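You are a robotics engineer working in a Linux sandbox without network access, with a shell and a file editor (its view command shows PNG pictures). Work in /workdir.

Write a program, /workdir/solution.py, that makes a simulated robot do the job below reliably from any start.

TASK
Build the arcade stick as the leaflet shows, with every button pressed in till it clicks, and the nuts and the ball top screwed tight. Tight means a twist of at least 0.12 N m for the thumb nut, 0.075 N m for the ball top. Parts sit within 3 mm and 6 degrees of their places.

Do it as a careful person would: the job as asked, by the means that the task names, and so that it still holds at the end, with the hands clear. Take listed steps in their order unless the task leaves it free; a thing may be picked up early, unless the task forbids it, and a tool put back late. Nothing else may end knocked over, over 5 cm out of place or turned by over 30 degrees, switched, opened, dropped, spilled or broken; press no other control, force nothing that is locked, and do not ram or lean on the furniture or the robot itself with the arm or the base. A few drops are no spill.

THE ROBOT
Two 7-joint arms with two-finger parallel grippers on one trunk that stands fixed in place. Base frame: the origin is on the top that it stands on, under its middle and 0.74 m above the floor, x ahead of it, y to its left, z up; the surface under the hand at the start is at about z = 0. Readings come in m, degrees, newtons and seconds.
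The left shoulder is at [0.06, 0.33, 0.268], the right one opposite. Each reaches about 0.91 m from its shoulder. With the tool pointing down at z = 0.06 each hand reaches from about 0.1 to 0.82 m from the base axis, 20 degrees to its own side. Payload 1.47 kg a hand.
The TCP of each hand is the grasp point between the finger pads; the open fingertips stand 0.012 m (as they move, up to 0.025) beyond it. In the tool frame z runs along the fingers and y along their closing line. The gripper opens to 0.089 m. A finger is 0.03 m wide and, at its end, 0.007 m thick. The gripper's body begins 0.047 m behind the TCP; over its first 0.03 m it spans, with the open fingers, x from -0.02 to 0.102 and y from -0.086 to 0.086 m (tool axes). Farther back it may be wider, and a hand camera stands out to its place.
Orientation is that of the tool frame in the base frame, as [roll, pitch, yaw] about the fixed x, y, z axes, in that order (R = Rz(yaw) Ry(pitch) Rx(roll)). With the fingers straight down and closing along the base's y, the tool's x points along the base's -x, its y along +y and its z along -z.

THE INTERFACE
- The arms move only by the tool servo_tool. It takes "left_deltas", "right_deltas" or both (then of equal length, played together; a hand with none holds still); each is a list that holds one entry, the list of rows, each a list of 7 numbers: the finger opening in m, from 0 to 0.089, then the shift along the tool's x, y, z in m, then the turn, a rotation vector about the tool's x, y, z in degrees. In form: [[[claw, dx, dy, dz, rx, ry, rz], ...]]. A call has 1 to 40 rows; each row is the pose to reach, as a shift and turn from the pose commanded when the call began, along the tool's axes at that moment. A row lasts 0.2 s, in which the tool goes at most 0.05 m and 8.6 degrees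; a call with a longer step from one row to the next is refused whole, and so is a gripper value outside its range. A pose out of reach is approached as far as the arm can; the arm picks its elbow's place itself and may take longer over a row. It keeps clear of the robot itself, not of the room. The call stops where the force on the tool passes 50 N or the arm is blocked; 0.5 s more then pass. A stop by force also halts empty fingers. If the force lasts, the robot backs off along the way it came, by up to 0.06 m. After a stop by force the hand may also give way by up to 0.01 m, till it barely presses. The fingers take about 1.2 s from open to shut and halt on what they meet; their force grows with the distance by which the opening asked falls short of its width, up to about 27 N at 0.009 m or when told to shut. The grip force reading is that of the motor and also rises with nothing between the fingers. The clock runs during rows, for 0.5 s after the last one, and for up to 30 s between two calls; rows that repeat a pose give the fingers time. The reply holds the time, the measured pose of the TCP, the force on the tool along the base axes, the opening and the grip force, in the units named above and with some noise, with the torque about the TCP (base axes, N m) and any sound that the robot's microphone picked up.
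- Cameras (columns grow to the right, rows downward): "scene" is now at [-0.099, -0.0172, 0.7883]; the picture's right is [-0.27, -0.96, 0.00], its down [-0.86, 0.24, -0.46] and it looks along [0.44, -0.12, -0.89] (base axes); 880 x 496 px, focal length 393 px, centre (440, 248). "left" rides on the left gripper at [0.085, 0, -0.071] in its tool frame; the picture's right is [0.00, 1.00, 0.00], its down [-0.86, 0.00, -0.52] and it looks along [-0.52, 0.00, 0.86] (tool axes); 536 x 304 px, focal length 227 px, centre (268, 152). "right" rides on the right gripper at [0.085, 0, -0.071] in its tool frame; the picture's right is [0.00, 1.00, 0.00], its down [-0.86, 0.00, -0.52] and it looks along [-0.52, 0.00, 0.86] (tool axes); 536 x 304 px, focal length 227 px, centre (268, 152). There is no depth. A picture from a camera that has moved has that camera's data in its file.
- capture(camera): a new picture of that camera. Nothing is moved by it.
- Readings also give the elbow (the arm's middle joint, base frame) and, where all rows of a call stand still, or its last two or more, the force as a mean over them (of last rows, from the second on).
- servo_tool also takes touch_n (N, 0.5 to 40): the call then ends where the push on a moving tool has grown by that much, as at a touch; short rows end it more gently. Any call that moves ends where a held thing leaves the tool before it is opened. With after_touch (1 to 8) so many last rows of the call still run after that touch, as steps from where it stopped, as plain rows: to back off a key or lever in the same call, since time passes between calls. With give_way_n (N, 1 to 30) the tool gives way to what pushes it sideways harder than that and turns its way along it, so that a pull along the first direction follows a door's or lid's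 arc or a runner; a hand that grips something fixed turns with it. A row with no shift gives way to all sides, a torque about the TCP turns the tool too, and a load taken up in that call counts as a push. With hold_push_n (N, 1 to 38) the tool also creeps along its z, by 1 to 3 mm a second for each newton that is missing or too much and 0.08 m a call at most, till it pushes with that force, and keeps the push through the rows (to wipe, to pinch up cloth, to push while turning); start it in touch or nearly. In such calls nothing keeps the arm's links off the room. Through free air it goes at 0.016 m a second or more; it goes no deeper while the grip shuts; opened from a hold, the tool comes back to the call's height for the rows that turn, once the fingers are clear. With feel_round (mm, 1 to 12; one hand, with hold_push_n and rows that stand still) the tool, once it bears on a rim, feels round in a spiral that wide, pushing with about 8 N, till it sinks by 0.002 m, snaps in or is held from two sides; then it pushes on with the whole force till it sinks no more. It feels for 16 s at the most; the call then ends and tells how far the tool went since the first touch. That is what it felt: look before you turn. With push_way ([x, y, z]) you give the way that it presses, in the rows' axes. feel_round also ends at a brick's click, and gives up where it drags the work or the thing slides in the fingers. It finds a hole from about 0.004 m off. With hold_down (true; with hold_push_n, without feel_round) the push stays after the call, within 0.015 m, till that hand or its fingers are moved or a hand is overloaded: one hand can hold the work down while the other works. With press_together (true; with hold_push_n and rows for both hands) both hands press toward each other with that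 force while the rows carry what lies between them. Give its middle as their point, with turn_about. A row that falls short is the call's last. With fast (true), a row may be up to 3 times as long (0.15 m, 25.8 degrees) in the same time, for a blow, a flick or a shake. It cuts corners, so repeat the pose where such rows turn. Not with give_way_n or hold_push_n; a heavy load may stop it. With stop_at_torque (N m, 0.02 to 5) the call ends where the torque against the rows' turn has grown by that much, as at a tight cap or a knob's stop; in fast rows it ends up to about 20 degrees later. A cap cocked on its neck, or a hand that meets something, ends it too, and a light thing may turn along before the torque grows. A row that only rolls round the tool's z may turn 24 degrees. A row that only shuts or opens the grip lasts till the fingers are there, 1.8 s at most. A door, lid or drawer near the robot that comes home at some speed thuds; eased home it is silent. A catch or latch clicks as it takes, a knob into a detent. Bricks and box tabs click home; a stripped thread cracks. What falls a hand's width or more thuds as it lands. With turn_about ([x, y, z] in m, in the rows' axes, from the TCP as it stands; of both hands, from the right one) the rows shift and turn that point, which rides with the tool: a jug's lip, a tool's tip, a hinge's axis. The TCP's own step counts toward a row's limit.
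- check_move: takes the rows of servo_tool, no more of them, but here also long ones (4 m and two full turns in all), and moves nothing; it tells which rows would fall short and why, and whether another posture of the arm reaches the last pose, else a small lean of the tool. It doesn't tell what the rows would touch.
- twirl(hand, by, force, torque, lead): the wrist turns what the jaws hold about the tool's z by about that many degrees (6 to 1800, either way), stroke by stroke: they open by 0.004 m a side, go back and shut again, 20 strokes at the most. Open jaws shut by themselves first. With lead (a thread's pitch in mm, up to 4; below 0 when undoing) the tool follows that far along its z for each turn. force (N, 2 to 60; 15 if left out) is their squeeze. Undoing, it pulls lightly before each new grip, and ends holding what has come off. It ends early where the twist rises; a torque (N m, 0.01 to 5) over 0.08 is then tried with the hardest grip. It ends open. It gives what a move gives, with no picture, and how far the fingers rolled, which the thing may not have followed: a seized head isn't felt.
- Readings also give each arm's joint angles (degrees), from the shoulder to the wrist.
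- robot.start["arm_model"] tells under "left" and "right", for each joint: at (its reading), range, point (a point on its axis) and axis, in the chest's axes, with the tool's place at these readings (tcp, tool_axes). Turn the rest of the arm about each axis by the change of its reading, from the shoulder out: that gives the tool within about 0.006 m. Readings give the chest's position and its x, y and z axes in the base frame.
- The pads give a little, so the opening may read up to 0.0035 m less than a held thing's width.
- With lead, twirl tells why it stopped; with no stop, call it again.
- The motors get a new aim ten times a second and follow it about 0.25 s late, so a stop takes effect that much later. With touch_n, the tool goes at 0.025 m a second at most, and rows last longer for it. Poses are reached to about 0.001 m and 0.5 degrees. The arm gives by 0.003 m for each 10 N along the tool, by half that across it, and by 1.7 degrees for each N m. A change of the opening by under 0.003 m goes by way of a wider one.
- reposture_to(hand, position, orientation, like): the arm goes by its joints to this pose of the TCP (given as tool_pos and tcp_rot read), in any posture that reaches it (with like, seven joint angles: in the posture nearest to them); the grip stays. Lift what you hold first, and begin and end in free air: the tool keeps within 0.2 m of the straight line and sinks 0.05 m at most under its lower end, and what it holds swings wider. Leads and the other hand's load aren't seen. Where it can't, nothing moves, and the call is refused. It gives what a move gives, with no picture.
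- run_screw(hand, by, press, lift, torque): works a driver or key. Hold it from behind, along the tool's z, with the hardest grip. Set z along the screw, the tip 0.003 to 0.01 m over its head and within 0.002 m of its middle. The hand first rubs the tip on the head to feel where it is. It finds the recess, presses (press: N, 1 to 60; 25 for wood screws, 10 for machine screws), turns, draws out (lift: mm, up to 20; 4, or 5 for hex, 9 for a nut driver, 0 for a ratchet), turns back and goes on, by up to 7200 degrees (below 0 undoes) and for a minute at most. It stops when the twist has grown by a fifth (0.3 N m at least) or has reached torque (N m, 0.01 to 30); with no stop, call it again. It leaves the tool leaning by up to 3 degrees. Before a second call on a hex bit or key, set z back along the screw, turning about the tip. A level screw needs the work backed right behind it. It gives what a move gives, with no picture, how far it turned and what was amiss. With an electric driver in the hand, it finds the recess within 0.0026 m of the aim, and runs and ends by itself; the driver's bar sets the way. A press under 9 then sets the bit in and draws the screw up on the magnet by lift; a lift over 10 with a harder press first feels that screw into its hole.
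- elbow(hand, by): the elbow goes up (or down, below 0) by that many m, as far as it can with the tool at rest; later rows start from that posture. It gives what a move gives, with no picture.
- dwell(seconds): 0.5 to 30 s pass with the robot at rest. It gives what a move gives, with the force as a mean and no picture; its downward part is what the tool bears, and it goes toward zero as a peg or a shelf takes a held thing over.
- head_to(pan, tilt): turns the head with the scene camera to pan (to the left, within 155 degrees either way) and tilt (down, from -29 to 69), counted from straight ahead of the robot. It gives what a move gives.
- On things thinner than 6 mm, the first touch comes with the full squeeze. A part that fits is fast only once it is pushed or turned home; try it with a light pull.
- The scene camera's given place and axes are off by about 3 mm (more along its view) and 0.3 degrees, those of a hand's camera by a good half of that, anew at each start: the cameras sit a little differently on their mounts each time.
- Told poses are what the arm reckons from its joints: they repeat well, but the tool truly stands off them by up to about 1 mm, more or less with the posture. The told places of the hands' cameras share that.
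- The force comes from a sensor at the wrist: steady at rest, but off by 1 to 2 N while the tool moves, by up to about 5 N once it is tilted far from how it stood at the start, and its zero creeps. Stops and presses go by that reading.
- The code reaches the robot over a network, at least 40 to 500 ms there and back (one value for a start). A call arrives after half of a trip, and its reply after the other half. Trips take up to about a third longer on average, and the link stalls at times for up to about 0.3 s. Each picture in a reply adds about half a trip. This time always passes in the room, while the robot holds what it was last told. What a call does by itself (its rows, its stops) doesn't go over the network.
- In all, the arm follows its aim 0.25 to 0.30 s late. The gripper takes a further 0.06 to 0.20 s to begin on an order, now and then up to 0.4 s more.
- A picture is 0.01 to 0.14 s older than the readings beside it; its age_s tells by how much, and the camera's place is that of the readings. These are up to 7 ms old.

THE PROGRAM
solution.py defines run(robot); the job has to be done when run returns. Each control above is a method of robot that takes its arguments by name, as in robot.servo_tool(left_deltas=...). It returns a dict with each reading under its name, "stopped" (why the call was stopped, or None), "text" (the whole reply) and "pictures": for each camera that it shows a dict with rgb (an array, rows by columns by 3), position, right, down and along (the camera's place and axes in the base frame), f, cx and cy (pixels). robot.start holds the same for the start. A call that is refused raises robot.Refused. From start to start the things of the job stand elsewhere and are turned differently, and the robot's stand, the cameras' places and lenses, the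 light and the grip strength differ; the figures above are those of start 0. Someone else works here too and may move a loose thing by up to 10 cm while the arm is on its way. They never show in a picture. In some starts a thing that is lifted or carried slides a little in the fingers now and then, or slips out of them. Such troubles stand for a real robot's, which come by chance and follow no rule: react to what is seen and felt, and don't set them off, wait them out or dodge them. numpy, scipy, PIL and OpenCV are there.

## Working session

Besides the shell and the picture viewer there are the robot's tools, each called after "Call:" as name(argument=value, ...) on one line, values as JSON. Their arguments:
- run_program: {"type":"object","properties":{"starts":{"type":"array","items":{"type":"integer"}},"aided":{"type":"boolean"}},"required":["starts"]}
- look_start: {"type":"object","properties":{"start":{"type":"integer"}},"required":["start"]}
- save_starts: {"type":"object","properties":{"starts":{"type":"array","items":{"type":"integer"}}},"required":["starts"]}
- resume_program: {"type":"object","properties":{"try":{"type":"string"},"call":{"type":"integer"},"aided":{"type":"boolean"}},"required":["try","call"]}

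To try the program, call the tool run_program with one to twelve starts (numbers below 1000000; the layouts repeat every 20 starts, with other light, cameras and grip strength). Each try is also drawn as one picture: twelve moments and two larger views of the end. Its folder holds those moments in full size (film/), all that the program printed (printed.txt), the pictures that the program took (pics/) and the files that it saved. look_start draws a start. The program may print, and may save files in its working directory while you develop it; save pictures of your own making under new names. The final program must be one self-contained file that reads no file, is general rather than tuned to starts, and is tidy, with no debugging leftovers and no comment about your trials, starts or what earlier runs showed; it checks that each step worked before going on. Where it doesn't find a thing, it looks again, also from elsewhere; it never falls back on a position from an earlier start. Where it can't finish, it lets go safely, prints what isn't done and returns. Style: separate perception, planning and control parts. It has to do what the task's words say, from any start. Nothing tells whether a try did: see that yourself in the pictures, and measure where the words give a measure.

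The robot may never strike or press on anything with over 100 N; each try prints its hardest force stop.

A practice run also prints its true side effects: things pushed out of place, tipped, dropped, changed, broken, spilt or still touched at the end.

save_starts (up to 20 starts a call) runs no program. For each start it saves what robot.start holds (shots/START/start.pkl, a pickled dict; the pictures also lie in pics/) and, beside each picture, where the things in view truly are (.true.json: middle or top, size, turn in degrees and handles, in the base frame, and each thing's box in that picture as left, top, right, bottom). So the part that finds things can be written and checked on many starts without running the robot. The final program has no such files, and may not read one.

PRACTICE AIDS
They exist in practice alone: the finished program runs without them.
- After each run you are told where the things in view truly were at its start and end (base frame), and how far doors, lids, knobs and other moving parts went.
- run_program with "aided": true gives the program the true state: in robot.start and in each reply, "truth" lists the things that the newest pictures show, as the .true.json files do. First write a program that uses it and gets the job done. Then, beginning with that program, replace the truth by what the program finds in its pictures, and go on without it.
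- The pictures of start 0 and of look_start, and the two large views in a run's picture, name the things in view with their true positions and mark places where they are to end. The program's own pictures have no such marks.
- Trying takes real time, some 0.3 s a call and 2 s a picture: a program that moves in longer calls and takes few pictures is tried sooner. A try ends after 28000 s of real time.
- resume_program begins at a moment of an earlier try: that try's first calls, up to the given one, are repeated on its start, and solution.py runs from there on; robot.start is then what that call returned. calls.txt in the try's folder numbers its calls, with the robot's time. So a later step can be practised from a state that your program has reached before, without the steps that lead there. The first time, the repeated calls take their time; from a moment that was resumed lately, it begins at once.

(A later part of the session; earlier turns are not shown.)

Call:
run_program(starts=[45,59,48,44], aided=true)

```text
start 45: the program ran to its end; ended at 1182 s after 613 calls; force stops 0; side effects: none; picture: runs/023_start45/film.png
truly, at the start (base frame, m): encoder board middle [0.376, -0.043, 0.006], turned 65.0 degrees; lever unit middle [0.412, -0.153, 0.042], turned -31.0 degrees; control panel middle [0.203, -0.06, 0.014], turned -6.0 degrees; shaft sleeve middle [0.43, -0.375, 0.019], turned -179.0 degrees; dust washer middle [0.495, -0.051, 0.011], turned 103.0 degrees; thumb nut middle [0.491, -0.354, 0.008], turned -51.0 degrees; thumb nut middle [0.357, -0.43, 0.008], turned -87.0 degrees; thumb nut middle [0.391, -0.232, 0.008], turned -12.0 degrees; thumb nut middle [0.382, -0.595, 0.008], turned 157.0 degrees; orange button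 middle [0.288, -0.656, 0.014], turned 5.0 degrees; orange button middle [0.12, -0.577, 0.014], turned 162.0 degrees; orange button middle [0.471, -0.47, 0.014], turned -77.0 degrees; teal button middle [0.301, -0.512, 0.014], turned -64.0 degrees; teal button middle [0.162, -0.473, 0.014], turned -17.0 degrees; teal button middle [0.454, -0.288, 0.014], turned -144.0 degrees; white button middle [0.382, -0.481, 0.014], turned 28.0 degrees
truly, at the end (base frame, m): encoder board middle [0.295, -0.321, 0.019], turned -90.0 degrees; lever unit middle [0.26, -0.223, 0.05], turned 0.0 degrees; control panel middle [0.266, -0.28, 0.05], turned -90.0 degrees; shaft sleeve middle [0.26, -0.222, 0.061], turned 15.0 degrees; dust washer middle [0.26, -0.222, 0.052], turned 85.0 degrees; thumb nut middle [0.329, -0.183, 0.059], turned 146.0 degrees; thumb nut middle [0.202, -0.378, 0.059], turned -168.0 degrees; thumb nut middle [0.328, -0.379, 0.059], turned -28.0 degrees; thumb nut middle [0.203, -0.182, 0.059], turned 38.0 degrees; orange button middle [0.234, -0.358, 0.045], turned 21.0 degrees; orange button middle [0.238, -0.32, 0.045], turned 178.0 degrees; orange button middle [0.23, -0.282, 0.045], turned -164.0 degrees; teal button middle [0.272, -0.358, 0.045], turned -17.0 degrees; teal button middle [0.276, -0.32, 0.045], turned -17.0 degrees; teal button middle [0.268, -0.282, 0.045], turned -130.0 degrees; white button middle [0.316, -0.305, 0.045], turned 44.0 degrees
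The arcade stick is built.

start 59: the program ran to its end; ended at 694 s after 366 calls; force stops 0; side effects: none; picture: runs/023_start59/film.png
truly, at the start (base frame, m): encoder board middle [0.408, -0.062, 0.006], turned -75.0 degrees; lever unit middle [0.439, 0.048, 0.042], turned -158.0 degrees; control panel middle [0.231, 0.169, 0.014], turned -27.0 degrees; shaft sleeve middle [0.367, 0.015, 0.019], turned 13.0 degrees; dust washer middle [0.527, 0.083, 0.011], turned 105.0 degrees; thumb nut middle [0.416, -0.446, 0.008], turned -42.0 degrees; thumb nut middle [0.417, -0.175, 0.008], turned -85.0 degrees; thumb nut middle [0.3, -0.338, 0.008], turned -58.0 degrees; thumb nut middle [0.319, -0.222, 0.008], turned 158.0 degrees; orange button middle [0.021, -0.168, 0.014], turned -110.0 degrees; orange button middle [0.103, -0.069, 0.014], turned 55.0 degrees; teal button middle [0.269, -0.424, 0.014], turned -138.0 degrees; teal button middle [0.35, -0.282, 0.014], turned -153.0 degrees; white button middle [0.486, -0.271, 0.014], turned 158.0 degrees; white button middle [0.493, -0.09, 0.014], turned -56.0 degrees; ball top middle [0.242, -0.24, 0.016], turned 61.0 degrees
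truly, at the end (base frame, m): encoder board middle [0.292, -0.121, 0.019], turned -90.0 degrees; lever unit middle [0.256, -0.023, 0.05], turned -90.0 degrees; control panel middle [0.263, -0.081, 0.05], turned -89.0 degrees; shaft sleeve middle [0.367, 0.015, 0.019], turned 13.0 degrees; dust washer middle [0.527, 0.083, 0.011], turned 105.0 degrees; thumb nut middle [0.326, 0.017, 0.059], turned -37.0 degrees; thumb nut middle [0.326, -0.179, 0.059], turned -172.0 degrees; thumb nut middle [0.2, -0.179, 0.059], turned -47.0 degrees; thumb nut middle [0.2, 0.017, 0.059], turned 147.0 degrees; orange button middle [0.021, -0.168, 0.014], turned -110.0 degrees; orange button middle [0.103, -0.069, 0.014], turned 55.0 degrees; orange button middle [0.196, -0.337, 0.014], turned 116.0 degrees; teal button middle [0.265, -0.083, 0.045], turned -64.0 degrees; teal button middle [0.083, -0.412, 0.014], turned 135.0 degrees; teal button middle [0.273, -0.121, 0.045], turned -136.0 degrees; white button middle [0.486, -0.271, 0.014], turned 158.0 degrees
trouble: no teal button can be reached 365
trouble: no teal button can be reached 365
trouble: no teal button can be reached 365
trouble: no teal button can be reached 365
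Stopped because no teal button can be reached. Not done: teal button, orange button, orange button, orange button, white button, white button, white button, shaft sleeve, dust washer, ball top.

start 48: the program ran to its end; ended at 788 s after 388 calls; force stops 0; side effects: none; picture: runs/023_start48/film.png
truly, at the start (base frame, m): encoder board middle [0.482, 0.117, 0.006], turned -80.0 degrees; lever unit middle [0.436, -0.165, 0.042], turned 156.0 degrees; control panel middle [0.293, 0.029, 0.014], turned 4.0 degrees; shaft sleeve middle [0.497, 0.051, 0.019], turned 23.0 degrees; dust washer middle [0.447, 0.032, 0.011], turned 87.0 degrees; thumb nut middle [0.419, -0.417, 0.008], turned 175.0 degrees; thumb nut middle [0.343, -0.345, 0.008], turned 143.0 degrees; thumb nut middle [0.098, -0.167, 0.008], turned -118.0 degrees; orange button middle [0.488, -0.235, 0.014], turned -15.0 degrees; orange button middle [0.382, -0.277, 0.014], turned 148.0 degrees; teal button middle [0.245, -0.429, 0.014], turned 79.0 degrees; teal button middle [0.339, -0.402, 0.014], turned -69.0 degrees; teal button middle [0.38, -0.484, 0.014], turned 93.0 degrees; white button middle [0.092, -0.111, 0.014], turned -176.0 degrees; white button middle [0.307, -0.552, 0.014], turned 71.0 degrees; ball top middle [0.458, -0.037, 0.016], turned 27.0 degrees
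truly, at the end (base frame, m): encoder board middle [0.294, -0.219, 0.019], turned -90.0 degrees; lever unit middle [0.258, -0.122, 0.05], turned -180.0 degrees; control panel middle [0.264, -0.179, 0.05], turned -89.0 degrees; shaft sleeve middle [0.497, 0.051, 0.019], turned 23.0 degrees; dust washer middle [0.447, 0.032, 0.011], turned 87.0 degrees; thumb nut middle [0.202, -0.278, 0.059], turned -168.0 degrees; thumb nut middle [0.327, -0.081, 0.059], turned 28.0 degrees; thumb nut middle [0.201, -0.082, 0.059], turned 18.0 degrees; thumb nut middle [0.328, -0.277, 0.059], turned 73.0 degrees; orange button middle [0.488, -0.235, 0.014], turned -15.0 degrees; orange button middle [0.228, -0.182, 0.045], turned 117.0 degrees; orange button middle [0.067, -0.517, 0.014], turned -172.0 degrees; teal button middle [0.275, -0.219, 0.045], turned 153.0 degrees; teal button middle [0.271, -0.257, 0.045], turned -11.0 degrees; teal button middle [0.266, -0.181, 0.045], turned 131.0 degrees; white button middle [0.092, -0.111, 0.014], turned -176.0 degrees
trouble: the arm was stopped: stopped (right hand): the arm was blocked (hand on something outside); the commanded pose is now the measured one 382
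trouble: the arm was stopped: stopped in row 2 (right hand): the arm was blocked; the commanded pose is now the measured one 383
trouble: the arm was stopped: stopped (right hand): the arm was blocked (hand on something outside); the commanded pose is now the measured one 385
trouble: the arm was stopped: stopped (right hand): the arm was blocked (hand on something outside); the commanded pose is now the measured one 387
Stopped because the arm was stopped: stopped (right hand): the arm was blocked (hand on something outside); the commanded pose is now the measured one. Not done: orange button, orange button, white button, white button, white button, shaft sleeve, dust washer, ball top.
The hand could not withdraw: the arm was stopped: stopped in row 2 (right hand): the arm was blocked; the commanded pose is now the measured one.

start 44: the program ran to its end; ended at 1190 s after 606 calls; force stops 0; side effects: none; picture: runs/023_start44/film.png
truly, at the start (base frame, m): encoder board middle [0.4, 0.024, 0.006], turned -28.0 degrees; lever unit middle [0.411, -0.181, 0.042], turned -137.0 degrees; control panel middle [0.178, -0.057, 0.014], turned -5.0 degrees; shaft sleeve middle [0.423, -0.48, 0.019], turned 9.0 degrees; dust washer middle [0.502, -0.126, 0.011], turned 98.0 degrees; thumb nut middle [0.338, -0.436, 0.008], turned 177.0 degrees; thumb nut middle [0.264, -0.511, 0.008], turned -162.0 degrees; thumb nut middle [0.282, -0.426, 0.008], turned 119.0 degrees; orange button middle [0.506, -0.361, 0.014], turned 178.0 degrees; orange button middle [0.194, -0.503, 0.014], turned -121.0 degrees; orange button middle [0.344, -0.647, 0.014], turned 130.0 degrees; teal button middle [0.484, -0.493, 0.014], turned -56.0 degrees; teal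 button middle [0.537, -0.583, 0.014], turned 57.0 degrees; teal button middle [0.131, -0.584, 0.014], turned 164.0 degrees; white button middle [0.197, -0.593, 0.014], turned -140.0 degrees; white button middle [0.404, -0.296, 0.014], turned -64.0 degrees
truly, at the end (base frame, m): encoder board middle [0.294, -0.32, 0.019], turned -89.0 degrees; lever unit middle [0.255, -0.223, 0.05], turned -89.0 degrees; control panel middle [0.263, -0.281, 0.05], turned -89.0 degrees; shaft sleeve middle [0.255, -0.222, 0.061], turned -152.0 degrees; dust washer middle [0.502, -0.126, 0.011], turned 98.0 degrees; thumb nut middle [0.328, -0.377, 0.059], turned 101.0 degrees; thumb nut middle [0.324, -0.181, 0.059], turned 77.0 degrees; thumb nut middle [0.198, -0.184, 0.059], turned 68.0 degrees; thumb nut middle [0.202, -0.38, 0.059], turned 50.0 degrees; orange button middle [0.227, -0.283, 0.045], turned 74.0 degrees; orange button middle [0.233, -0.359, 0.045], turned 170.0 degrees; orange button middle [0.236, -0.321, 0.045], turned 73.0 degrees; teal button middle [0.274, -0.32, 0.045], turned 64.0 degrees; teal button middle [0.265, -0.283, 0.045], turned 118.0 degrees; teal button middle [0.271, -0.358, 0.045], turned -123.0 degrees; white button middle [0.314, -0.305, 0.045], turned -125.0 degrees
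trouble: no dust washer can be reached 602
trouble: no dust washer can be reached 603
trouble: no dust washer can be reached 603
trouble: no dust washer can be reached 603
Stopped because no dust washer can be reached. Not done: dust washer, ball top.
```

```bash
cd /workdir && sed -n '/STEP lever/,$p' runs/023_start45/log.txt | grep -v "picture\|touch\|held0\| case " | cut -c1-170
```

```text
STEP lever unit [-58  -6] 34 58.8
 approach lever unit [ 412.38 -154.42    0.  ]  0.8
   seen [ 412.76 -153.81    0.  ] 0.6 0.81 1.0 TRUE [412, -153, 42] yaw -31.0 tilt 0 z [0.0, 0.083]
   grip 0.0519 [-0.06  0.51  0.73]
 hover lever unit 1.9 0.0
   held [-0.11 -0.63  0.  ] [ 258.99 -223.27  130.1 ] 89.4 lean 0.7 0.66 0.76 TRUE [259, -222, 172] yaw 0.0 tilt 0 z [0.13, 0.213]
   left 0.4 [-0.   -0.13] TRUE [259, -221, 50] yaw 0.0 tilt 0 z [0.008, 0.091]
   left 0.4 [-0.   -0.13] TRUE [259, -221, 50] yaw 0.0 tilt 0 z [0.008, 0.091]
   left 0.4 [-0.   -0.13] TRUE [259, -221, 50] yaw 0.0 tilt 0 z [0.008, 0.091]
   left 0.4 [-0.   -0.13] TRUE [259, -221, 50] yaw 0.0 tilt 0 z [0.008, 0.091]
   sits lever unit [ 0.55 -0.23] 0.6 1.0 colour 0.21
STEP encoder board [40 30] 52 94.7
 approach encoder board [376.1  -44.08   0.  ]  1.5
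   seen [375.56 -44.33   0.  ] -0.1 0.82 1.0 TRUE [376, -43, 6] yaw 65.0 tilt 0 z [0.0, 0.011]
   grip 0.04 [0.94 0.53 0.41]
 hover encoder board 7.4 0.0
   held [ 1.43  0.2  -0.01] [ 294.52 -321.05  129.9 ] -90.0 lean 2.0 0.72 0.79 TRUE [294, -321, 136] yaw -90.0 tilt 0 z [0.13, 0.141]
   left -0.2 [0.59 0.64] TRUE [295, -320, 19] yaw -90.0 tilt 0 z [0.013, 0.024]
   left -0.2 [0.59 0.64] TRUE [295, -320, 19] yaw -90.0 tilt 0 z [0.013, 0.024]
   left -0.2 [0.59 0.64] TRUE [295, -320, 19] yaw -90.0 tilt 0 z [0.013, 0.024]
   left -0.2 [0.59 0.64] TRUE [295, -320, 19] yaw -90.0 tilt 0 z [0.013, 0.024]
   sits encoder board [-0.18  0.49] 0.7 1.0 colour 0.12
STEP panel (0, 0) 70 122.9
 approach panel [202.95 -60.71  12.  ]  3.3
   seen [203.22 -60.92  12.  ] -0.1 0.92 0.68 TRUE [203, -60, 14] yaw -6.0 tilt 0 z [0.012, 0.015]
   grip 0.0596 [0.   0.32 0.35]
 hover panel 5.6 0.0
   held [-0.48  0.3  -0.43] [ 266.04 -281.42  130.18] -90.3 lean 0.4 0.82 0.5 TRUE [266, -280, 131] yaw -90.0 tilt 0 z [0.13, 0.133]
   left 0.3 [-0.36  0.69] TRUE [265, -280, 50] yaw -90.0 tilt 0 z [0.048, 0.051]
   left 0.3 [-0.36  0.69] TRUE [265, -280, 50] yaw -90.0 tilt 0 z [0.048, 0.051]
   left 0.3 [-0.36  0.69] TRUE [265, -280, 50] yaw -90.0 tilt 0 z [0.048, 0.051]
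   left 0.3 [-0.36  0.69] TRUE [265, -280, 50] yaw -90.0 tilt 0 z [0.048, 0.051]
   sits panel [-0.09  0.75  0.  ] 0.89 0.55
STEP thumb nut [-98  63] 91 155.6
 approach thumb nut [ 490.2  -356.27    0.  ]  1.0
   seen [ 490.56 -355.48    0.  ] 0.0 0.93 1.0 TRUE [491, -354, 8] yaw -51.0 tilt 0 z [0.0, 0.016]
   grip 0.0196 [-0.06  0.58 -0.7 ]
 hover thumb nut 4.3 280.0
   held [0.74 0.91 0.  ] [ 329.89 -184.4   129.8 ] -135.0 lean 1.1 0.88 0.62 TRUE [330, -184, 138] yaw 173.0 tilt 1 z [0.13, 0.146]
   left 5.6 [0.2  0.24] TRUE [328, -183, 70] yaw 173.0 tilt 1 z [0.062, 0.078]
   left 5.6 [0.2  0.24] TRUE [328, -183, 70] yaw 173.0 tilt 1 z [0.062, 0.078]
   left -0.5 [0.2  0.84] TRUE [328, -182, 64] yaw 172.0 tilt 0 z [0.056, 0.072]
   left -0.5 [0.2  0.84] TRUE [328, -182, 64] yaw 172.0 tilt 0 z [0.056, 0.072]
   left -0.5 [0.2  0.84] TRUE [328, -182, 64] yaw 172.0 tilt 0 z [0.056, 0.072]
     # 124 servo_tool 245.8 ['stopped in row 14 (right hand): the torque grew by the amount asked'] [-0.5  0.7  0.4]
   strokes 8 -0.5 TRUE [329, -183, 59] yaw 163.0 tilt 0 z [0.051, 0.067]
     # 126 twirl 264.6 ['fingers rolled: 47.0', 'strokes: 2', 'stopped: the twist at the wrist rose to the torque asked for'] [ 0.   0.4 -0.1]
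   sits thumb nut [-0.3   0.77] 0.83 1.0 colour 0.87
STEP thumb nut [98 63] 131 270.3
 approach thumb nut [ 381.8  -596.05    0.  ]  0.9
   seen [ 381.67 -595.65    0.  ] 0.0 0.84 1.0 TRUE [382, -595, 8] yaw 157.0 tilt 0 z [0.0, 0.016]
   grip 0.008 [ 0.03 -0.25 -0.1 ]
 approach thumb nut [ 391.5  -233.03    0.  ]  0.9
   seen [ 391.81 -232.87    0.  ] 0.0 0.82 1.0 TRUE [391, -232, 8] yaw -12.0 tilt 0 z [0.0, 0.016]
   grip 0.0196 [ 0.69 -0.03  0.5 ]
 hover thumb nut 3.1 280.0
   held [-0.3   0.63 -0.  ] [ 327.49 -380.32  130.3 ] 14.1 lean 0.7 0.87 0.62 TRUE [327, -380, 138] yaw 1.0 tilt 0 z [0.13, 0.146]
   left -0.4 [-0.09  0.47] TRUE [328, -379, 64] yaw 0.0 tilt 0 z [0.056, 0.072]
   left -0.4 [-0.09  0.47] TRUE [328, -379, 64] yaw 0.0 tilt 0 z [0.056, 0.072]
   left -0.4 [-0.09  0.47] TRUE [328, -379, 64] yaw 0.0 tilt 0 z [0.056, 0.072]
   left -0.4 [-0.09  0.47] TRUE [328, -379, 64] yaw 0.0 tilt 0 z [0.056, 0.072]
     # 172 servo_tool 367.8 ['stopped in row 14 (right hand): the torque grew by the amount asked'] [-0.2  0.2  0. ]
   strokes 8 -0.4 TRUE [328, -379, 59] yaw -9.0 tilt 0 z [0.051, 0.067]
     # 174 twirl 385.5 ['fingers rolled: 40.0', 'strokes: 2', 'stopped: the twist at the wrist rose to the torque asked for'] [0.5 0.2 0. ]
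   sits thumb nut [-0.2   0.33] 0.85 1.0 colour 0.88
STEP thumb nut [ 98 -63] 179 391.3
 approach thumb nut [ 356.51 -430.7     0.  ]  1.0
   seen [ 356.62 -431.25    0.  ] 0.0 0.81 1.0 TRUE [357, -430, 8] yaw -87.0 tilt 0 z [0.0, 0.016]
   grip 0.02 [0.08 0.05 0.1 ]
 hover thumb nut 11.6 160.0
   held [0.49 0.31 0.  ] [ 203.1  -378.59  129.7 ] -60.6 lean 1.0 0.92 0.62 TRUE [203, -378, 138] yaw -148.0 tilt 1 z [0.13, 0.146]
   left -0.3 [ 0.19 -0.13] TRUE [202, -378, 64] yaw -148.0 tilt 0 z [0.056, 0.072]
   left -0.3 [ 0.19 -0.13] TRUE [202, -378, 64] yaw -148.0 tilt 0 z [0.056, 0.072]
   left -0.3 [ 0.19 -0.13] TRUE [202, -378, 64] yaw -148.0 tilt 0 z [0.056, 0.072]
   left -0.3 [ 0.19 -0.13] TRUE [202, -378, 64] yaw -148.0 tilt 0 z [0.056, 0.072]
     # 227 servo_tool 500.2 ['stopped in row 9 (right hand): the torque grew by the amount asked'] [ 1.4 -0.4  0. ]
   strokes 14 -0.2 TRUE [202, -378, 59] yaw -140.0 tilt 0 z [0.051, 0.067]
     # 229 twirl 515.8 ['fingers rolled: 20.0', 'strokes: 2', 'stopped: the twist at the wrist rose to the torque asked for'] [0.3 0.2 0.2]
   sits thumb nut [ 0.09 -0.15] 0.86 1.0 colour 0.87
STEP thumb nut [-98 -63] 234 521.6
 approach thumb nut [ 461.08 -621.81    0.  ]  4.2
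   seen [ 461.55 -621.46    0.  ] 0.0 0.83 1.0 TRUE [461, -620, 8] yaw 164.0 tilt 0 z [0.0, 0.016]
   grip 0.0192 [ 0.25 -0.14 -0.1 ]
 hover thumb nut 8.2 280.0
   held [-0.06  0.57 -0.  ] [ 204.93 -183.82  130.  ] -105.4 lean 3.5 0.88 0.41 TRUE [205, -183, 139] yaw 59.0 tilt 0 z [0.13, 0.147]
   left -0.7 [-0.13 -0.02] TRUE [203, -182, 64] yaw 60.0 tilt 0 z [0.056, 0.072]
   left -0.7 [-0.13 -0.02] TRUE [203, -182, 64] yaw 60.0 tilt 0 z [0.056, 0.072]
   left -0.7 [-0.13 -0.02] TRUE [203, -182, 64] yaw 60.0 tilt 0 z [0.056, 0.072]
   left -0.7 [-0.13 -0.02] TRUE [203, -182, 64] yaw 60.0 tilt 0 z [0.056, 0.072]
     # 282 servo_tool 638.6 ['stopped in row 5 (right hand): the torque grew by the amount asked'] [ 3.  -0.1 -0.4]
   strokes 9 -0.1 TRUE [203, -182, 59] yaw 43.0 tilt 0 z [0.051, 0.067]
     # 284 twirl 652.1 ['fingers rolled: 10.0', 'strokes: 2', 'stopped: the twist at the wrist rose to the torque asked for'] [ 0.2  0.2 -0.2]
   sits thumb nut [-0.16  0.18] 0.87 1.0 colour 0.87
STEP teal button [2 2] 289 657.3
 approach teal button [ 453.66 -289.43    0.  ]  1.4
   seen [ 453.69 -289.65    0.  ] 0.0 0.65 1.0 TRUE [454, -288, 14] yaw -144.0 tilt 0 z [0.0, 0.029]
   grip 0.0323 [0.01 0.15 0.23]
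 hover teal button 3.7 0.0
   held [-0.09 -0.11  0.  ] [ 268.17 -282.7   129.6 ] 15.2 lean 0.6 0.72 0.81 TRUE [269, -282, 144] yaw -130.0 tilt 0 z [0.13, 0.159]
   left 3.8 [0.18 0.  ] TRUE [268, -282, 62] yaw -130.0 tilt 0 z [0.048, 0.077]
   left 3.8 [0.18 0.  ] TRUE [268, -282, 62] yaw -130.0 tilt 0 z [0.048, 0.077]
   left -0.8 [0.38 0.4 ] TRUE [268, -282, 58] yaw -130.0 tilt 0 z [0.044, 0.073]
   left -0.8 [0.38 0.4 ] TRUE [268, -282, 58] yaw -130.0 tilt 0 z [0.044, 0.073]
   left -0.8 [0.38 0.4 ] TRUE [268, -282, 58] yaw -130.0 tilt 0 z [0.044, 0.073]
   press 7 1 0.6
   sits teal button [-0.16  0.25] 0.59 0.98 colour 0.84
STEP teal button [40 10] 313 693.5
 approach teal button [ 162.33 -473.19    0.  ]  9.8
   seen [ 161.75 -473.99    0.  ] 0.0 0.64 1.0 TRUE [162, -473, 14] yaw -17.0 tilt 0 z [0.0, 0.029]
   grip 0.0328 [ 0.35 -0.51  0.13]
 hover teal button 4.5 0.0
   held [ 0.22  0.19 -0.  ] [ 276.57 -320.73  129.6 ] -0.4 lean 0.6 0.72 0.83 TRUE [277, -320, 144] yaw -18.0 tilt 0 z [0.129, 0.158]
   left -0.8 [-0.58  0.  ] TRUE [275, -321, 57] yaw -18.0 tilt 0 z [0.043, 0.072]
   left -0.8 [-0.58  0.  ] TRUE [275, -321, 57] yaw -18.0 tilt 0 z [0.043, 0.072]
   left -0.8 [-0.58  0.  ] TRUE [275, -321, 57] yaw -18.0 tilt 0 z [0.043, 0.072]
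   left -0.8 [-0.58  0.  ] TRUE [275, -321, 57] yaw -18.0 tilt 0 z [0.043, 0.072]
   press 7 1 0.8
   sits teal button [-0.2   0.24] 0.6 1.0 colour 0.86
STEP teal button [78  6] 344 738.8
 approach teal button [ 299.57 -513.41    0.  ]  1.1
   seen [ 300.58 -513.18    0.  ] 0.0 0.62 1.0 TRUE [301, -512, 14] yaw -64.0 tilt 0 z [0.0, 0.029]
   grip 0.0328 [ 0.12 -0.12  0.43]
 hover teal button 2.2 0.0
   held [-0.2   0.04  0.  ] [ 271.87 -359.02  129.7 ] 44.9 lean 1.2 0.68 0.83 TRUE [272, -358, 144] yaw -19.0 tilt 0 z [0.13, 0.159]
   left -0.7 [ 0.15 -0.15] TRUE [272, -359, 58] yaw -19.0 tilt 0 z [0.043, 0.072]
   left -0.7 [ 0.15 -0.15] TRUE [272, -359, 58] yaw -19.0 tilt 0 z [0.043, 0.072]
   left -0.7 [ 0.15 -0.15] TRUE [272, -359, 58] yaw -19.0 tilt 0 z [0.043, 0.072]
   left -0.7 [ 0.15 -0.15] TRUE [272, -359, 58] yaw -19.0 tilt 0 z [0.043, 0.072]
   press 7 1 0.9
   sits teal button [-0.24  0.44] 0.56 0.98 colour 0.87
STEP orange button [  2 -36] 367 772.5
 approach orange button [ 470.86 -471.51    0.  ]  1.4
   seen [ 470.88 -471.51    0.  ] 0.0 0.66 1.0 TRUE [471, -470, 14] yaw -77.0 tilt 0 z [0.0, 0.029]
   grip 0.0328 [ 0.12 -0.09 -0.37]
 hover orange button 10.5 0.0
   refused [  30.  -20.  -20.  142.   77.   -8. -100.] [  57.  -31.  -32.  148.  112.  -35. -100.]
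   held [ 1.59  0.86 -0.  ] [ 231.73 -283.69  130.1 ] -90.3 lean 0.8 0.77 0.82 TRUE [231, -283, 145] yaw -167.0 tilt 0 z [0.13, 0.159]
   left -1.0 [-0.05  0.37] TRUE [229, -282, 58] yaw -167.0 tilt 0 z [0.043, 0.072]
   left -1.0 [-0.05  0.37] TRUE [229, -282, 58] yaw -167.0 tilt 0 z [0.043, 0.072]
   left -1.0 [-0.05  0.37] TRUE [229, -282, 58] yaw -167.0 tilt 0 z [0.043, 0.072]
   left -1.0 [-0.05  0.37] TRUE [229, -282, 58] yaw -167.0 tilt 0 z [0.043, 0.072]
   press 7 1 0.6
   sits orange button [0.05 0.21] 0.56 1.0 colour 0.86
STEP orange button [ 40 -28] 394 812.1
 approach orange button [ 120.51 -577.13    0.  ]  2.8
   seen [ 120.78 -577.39    0.  ] 0.0 0.7 1.0 TRUE [120, -577, 14] yaw 162.0 tilt 0 z [0.0, 0.029]
   grip 0.0328 [ 0.02 -0.21  0.13]
 hover orange button 12.6 0.0
   held [ 0.03  0.74 -0.  ] [ 237.92 -321.36  129.6 ] 14.9 lean 1.4 0.72 0.64 TRUE [237, -321, 144] yaw 177.0 tilt 0 z [0.13, 0.159]
   left -0.7 [0.18 0.2 ] TRUE [238, -320, 58] yaw 177.0 tilt 0 z [0.043, 0.072]
   left -0.7 [0.18 0.2 ] TRUE [238, -320, 58] yaw 177.0 tilt 0 z [0.043, 0.072]
   left -0.7 [0.18 0.2 ] TRUE [238, -320, 58] yaw 177.0 tilt 0 z [0.043, 0.072]
   left -0.7 [0.18 0.2 ] TRUE [238, -320, 58] yaw 177.0 tilt 0 z [0.043, 0.072]
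   press 7 1 0.7
   sits orange button [-0.03  0.33] 0.56 0.98 colour 0.9
STEP orange button [ 78 -32] 425 856.9
 approach orange button [ 287.19 -656.61    0.  ] leaning 11.9
   seen [ 287.92 -655.9     0.  ] 0.0 0.73 1.0 TRUE [288, -656, 14] yaw 5.0 tilt 0 z [0.0, 0.029]
   grip 0.0328 [-0.2  -0.54 -0.21]
 approach orange button [ 169.81 -540.48   -0.  ]  1.5
   seen [ 170.46 -541.55    0.  ] 0.0 0.65 1.0 TRUE [170, -541, 14] yaw -116.0 tilt 0 z [0.0, 0.029]
   grip 0.0323 [ 0.64 -0.35 -0.37]
 hover orange button 12.9 0.0
   refused [  74.   20. -123.  146.    5.   87.  -24.] [ 48. -38. -78. 137. -18.  92. -40.]
   held [-1.02 -0.44  0.  ] [ 233.42 -360.32  129.8 ] 14.7 lean 0.9 0.72 0.82 TRUE [234, -360, 144] yaw 19.0 tilt 0 z [0.13, 0.159]
   left 4.8 [0.28 0.29] TRUE [234, -359, 63] yaw 19.0 tilt 0 z [0.049, 0.078]
   left 4.8 [0.28 0.29] TRUE [234, -359, 63] yaw 19.0 tilt 0 z [0.049, 0.078]
   left -1.6 [0.28 0.39] TRUE [234, -359, 57] yaw 19.0 tilt 0 z [0.042, 0.071]
   left -1.6 [0.28 0.39] TRUE [234, -359, 57] yaw 19.0 tilt 0 z [0.042, 0.071]
   left -1.6 [0.28 0.39] TRUE [234, -359, 57] yaw 19.0 tilt 0 z [0.042, 0.071]
   press 7 1 0.6
   sits orange button [0.   0.44] 0.58 0.96 colour 0.93
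STEP white button [-8 50] 470 929.5
 approach white button [ 274.85 -442.5     0.  ]  1.9
   seen [ 274.29 -442.88    0.  ] 0.0 0.59 1.0 TRUE [275, -442, 14] yaw 89.0 tilt 0 z [0.0, 0.029]
   grip 0.0267 [0.71 0.18 0.44]
 hover white button 2.0 0.0
   held [ 0.23 -0.83  0.  ] [ 315.79 -274.21  129.6 ] 134.7 lean 1.5 0.63 0.82 TRUE [316, -273, 144] yaw -136.0 tilt 0 z [0.13, 0.158]
   left 4.6 [ 0.05 -0.21] TRUE [317, -273, 63] yaw -136.0 tilt 0 z [0.048, 0.077]
   left 4.6 [ 0.05 -0.21] TRUE [317, -273, 63] yaw -136.0 tilt 0 z [0.048, 0.077]
   left 3.8 [ 0.15 -0.11] TRUE [316, -273, 62] yaw -136.0 tilt 0 z [0.048, 0.077]
   left -8.2 [-1.45  0.19] TRUE [315, -272, 50] yaw -135.0 tilt 1 z [0.035, 0.065]
   left -8.2 [-1.45  0.19] TRUE [315, -272, 50] yaw -135.0 tilt 1 z [0.035, 0.065]
   press 7 1 1.1
   sits white button [0.42 0.04] 0.56 1.0 colour 0.06
STEP white button [25 50] 495 974.9
 approach white button [ 382.94 -482.72    0.  ]  1.0
   seen [ 381.96 -482.23    0.  ] 0.0 0.62 1.0 TRUE [382, -481, 14] yaw 28.0 tilt 0 z [0.0, 0.029]
   grip 0.0267 [-0.56 -0.47 -0.36]
 hover white button 1.5 0.0
   held [ 0.03 -0.71 -0.  ] [ 314.84 -306.3   130.1 ] 14.5 lean 1.2 0.6 0.79 TRUE [315, -305, 145] yaw 42.0 tilt 0 z [0.13, 0.159]
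   left -0.9 [ 0.45 -0.44] TRUE [316, -306, 57] yaw 42.0 tilt 0 z [0.043, 0.072]
   left -0.9 [ 0.45 -0.44] TRUE [316, -306, 57] yaw 42.0 tilt 0 z [0.043, 0.072]
   left -0.9 [ 0.45 -0.44] TRUE [316, -306, 57] yaw 42.0 tilt 0 z [0.043, 0.072]
   left -0.9 [ 0.45 -0.44] TRUE [316, -306, 57] yaw 42.0 tilt 0 z [0.043, 0.072]
   press 7 1 0.9
   sits white button [ 0.13 -0.08] 0.55 1.0 colour 0.23
STEP white button [58 50] 518 1009.7
 approach white button [ 229.35 -457.25    0.  ]  3.9
   seen [ 228.94 -457.86    0.  ] 0.0 0.58 1.0 TRUE [229, -457, 14] yaw -6.0 tilt 0 z [0.0, 0.029]
   grip 0.0267 [ 0.26 -0.64 -0.06]
 hover white button 1.3 0.0
   held [0.32 0.23 0.  ] [ 315.57 -338.58  130.2 ] 29.7 lean 1.1 0.68 0.81 TRUE [316, -305, 45] yaw 44.0 tilt 0 z [0.03, 0.059]
   left -1.6 [-0.14 -0.36] TRUE [316, -305, 45] yaw 44.0 tilt 0 z [0.03, 0.059]
   left -1.6 [-0.14 -0.36] TRUE [316, -305, 45] yaw 44.0 tilt 0 z [0.03, 0.059]
   left -1.6 [-0.14 -0.36] TRUE [316, -305, 45] yaw 44.0 tilt 0 z [0.03, 0.059]
   left -1.6 [-0.14 -0.36] TRUE [316, -305, 45] yaw 44.0 tilt 0 z [0.03, 0.059]
   press 7 1 0.8
   sits white button [ 0.   -0.17] 0.56 1.0 colour 0.34
STEP shaft sleeve [-58  -6] 541 1042.6
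 approach shaft sleeve [ 430.74 -375.91    0.  ]  0.9
   seen [ 430.32 -376.07    0.  ] 0.0 0.98 1.0 TRUE [430, -375, 19] yaw -179.0 tilt 0 z [0.0, 0.038]
   grip 0.0136 [ 0.38 -0.53  0.37]
 hover shaft sleeve 6.9 0.0
   held [ 1.71  0.46 -0.  ] [ 260.17 -224.81  130.3 ] -165.3 lean 2.6 0.75 0.59 TRUE [260, -224, 149] yaw 16.0 tilt 0 z [0.13, 0.168]
   left 39.7 [ 0.19 -0.36] TRUE [260, -223, 101] yaw 16.0 tilt 0 z [0.082, 0.12]
   left 39.7 [ 0.19 -0.36] TRUE [260, -223, 101] yaw 16.0 tilt 0 z [0.082, 0.12]
   left -0.1 [ 0.59 -0.16] TRUE [260, -222, 61] yaw 16.0 tilt 0 z [0.042, 0.08]
   left -0.1 [ 0.59 -0.16] TRUE [260, -222, 61] yaw 16.0 tilt 0 z [0.042, 0.08]
   left -0.1 [ 0.59 -0.16] TRUE [260, -222, 61] yaw 16.0 tilt 0 z [0.042, 0.08]
   sits shaft sleeve [0.23 0.38] 0.62 1.0 colour 0.65
STEP dust washer [-58  -6] 560 1076.6
 approach dust washer [494.91 -52.79  10.  ]  1.6
   seen [494.85 -52.34  10.  ] 0.0 0.46 1.0 TRUE [495, -51, 11] yaw 103.0 tilt 0 z [0.01, 0.013]
   grip 0.036 [-0.25 -0.46 -0.32]
 hover dust washer 8.7 0.0
   held [0.05 0.37 0.  ] [ 259.73 -223.    130.1 ] -15.2 lean 0.5 0.75 0.76 TRUE [259, -222, 131] yaw 87.0 tilt 0 z [0.13, 0.132]
   left -0.0 [0.26 0.17] TRUE [260, -222, 56] yaw 87.0 tilt 0 z [0.054, 0.057]
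   left -0.0 [0.26 0.17] TRUE [260, -222, 56] yaw 87.0 tilt 0 z [0.054, 0.057]
   left -0.0 [0.26 0.17] TRUE [260, -222, 56] yaw 87.0 tilt 0 z [0.054, 0.057]
   left -0.0 [0.26 0.17] TRUE [260, -222, 56] yaw 87.0 tilt 0 z [0.054, 0.057]
   sits dust washer [-0.31  0.34] 0.98 0.61 colour 0.57
STEP ball top [-58  -6] 578 1104.7
 approach ball top [ 310.6  -571.68    0.  ]  1.3
   seen [ 310.28 -570.89    0.  ] 0.0 0.86 1.0 TRUE [310, -569, 16] yaw 98.0 tilt 0 z [0.0, 0.032]
   grip 0.0344 [-0.08 -0.01 -0.04]
 hover ball top 3.3 280.0
   held [ 1.28  0.5  -1.7 ] [ 261.85 -223.29  132.2 ] 164.7 lean 0.0 0.94 0.66 
   left 6.5 [-0.71 -0.21] 
   left 6.5 [-0.71 -0.21] 
   left 2.5 [0.59 0.29] 
   left 2.5 [0.59 0.29] 
   left 2.5 [0.59 0.29] 
     # 603 servo_tool 1159.6 ['stopped in row 14 (right hand): the torque grew by the amount asked'] [-0.3  0.5  0.1]
   strokes 4 2.5 
     # 605 twirl 1175.2 ['fingers rolled: 10.0', 'strokes: 2', 'stopped: the twist at the wrist rose to the torque asked for'] [ 0.5  0.1 -0.2]
   sits ball top [-0.63 -0.75] 0.71 1.0 colour 0.92
```

View /workdir/runs/023_start45/film.png

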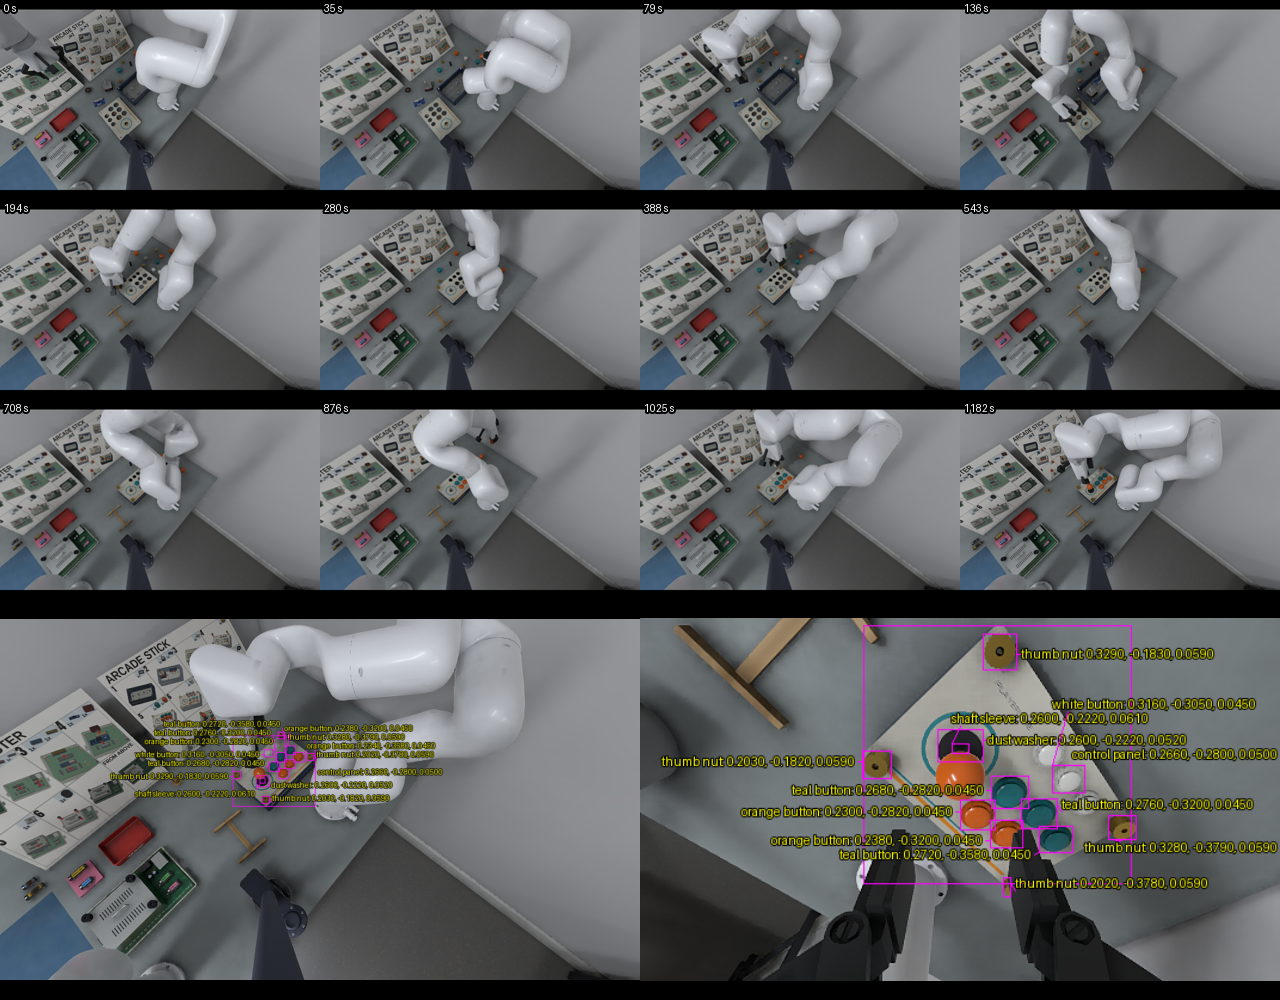

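```bash
cd /workdir; wc -l src/*.py solution.py; ls runs | tail -20
```

```text
   120 src/control.py
   176 src/finders.py
    97 src/geometry.py
   125 src/grasps.py
   181 src/job.py
    84 src/kin.py
   144 src/parts.py
   177 src/planning.py
   142 src/robot_model.py
   167 src/scene.py
   335 src/skills.py
   269 src/vision.py
  1936 solution.py
  3953 total
014_start0
015_start0
016_start0
017_start0
018_start20
018_start21
018_start22
018_start29
019_start40
019_start42
020_start42
021_start42
022_start40
022_start41
022_start42
022_start43
023_start44
023_start45
023_start48
023_start59
```

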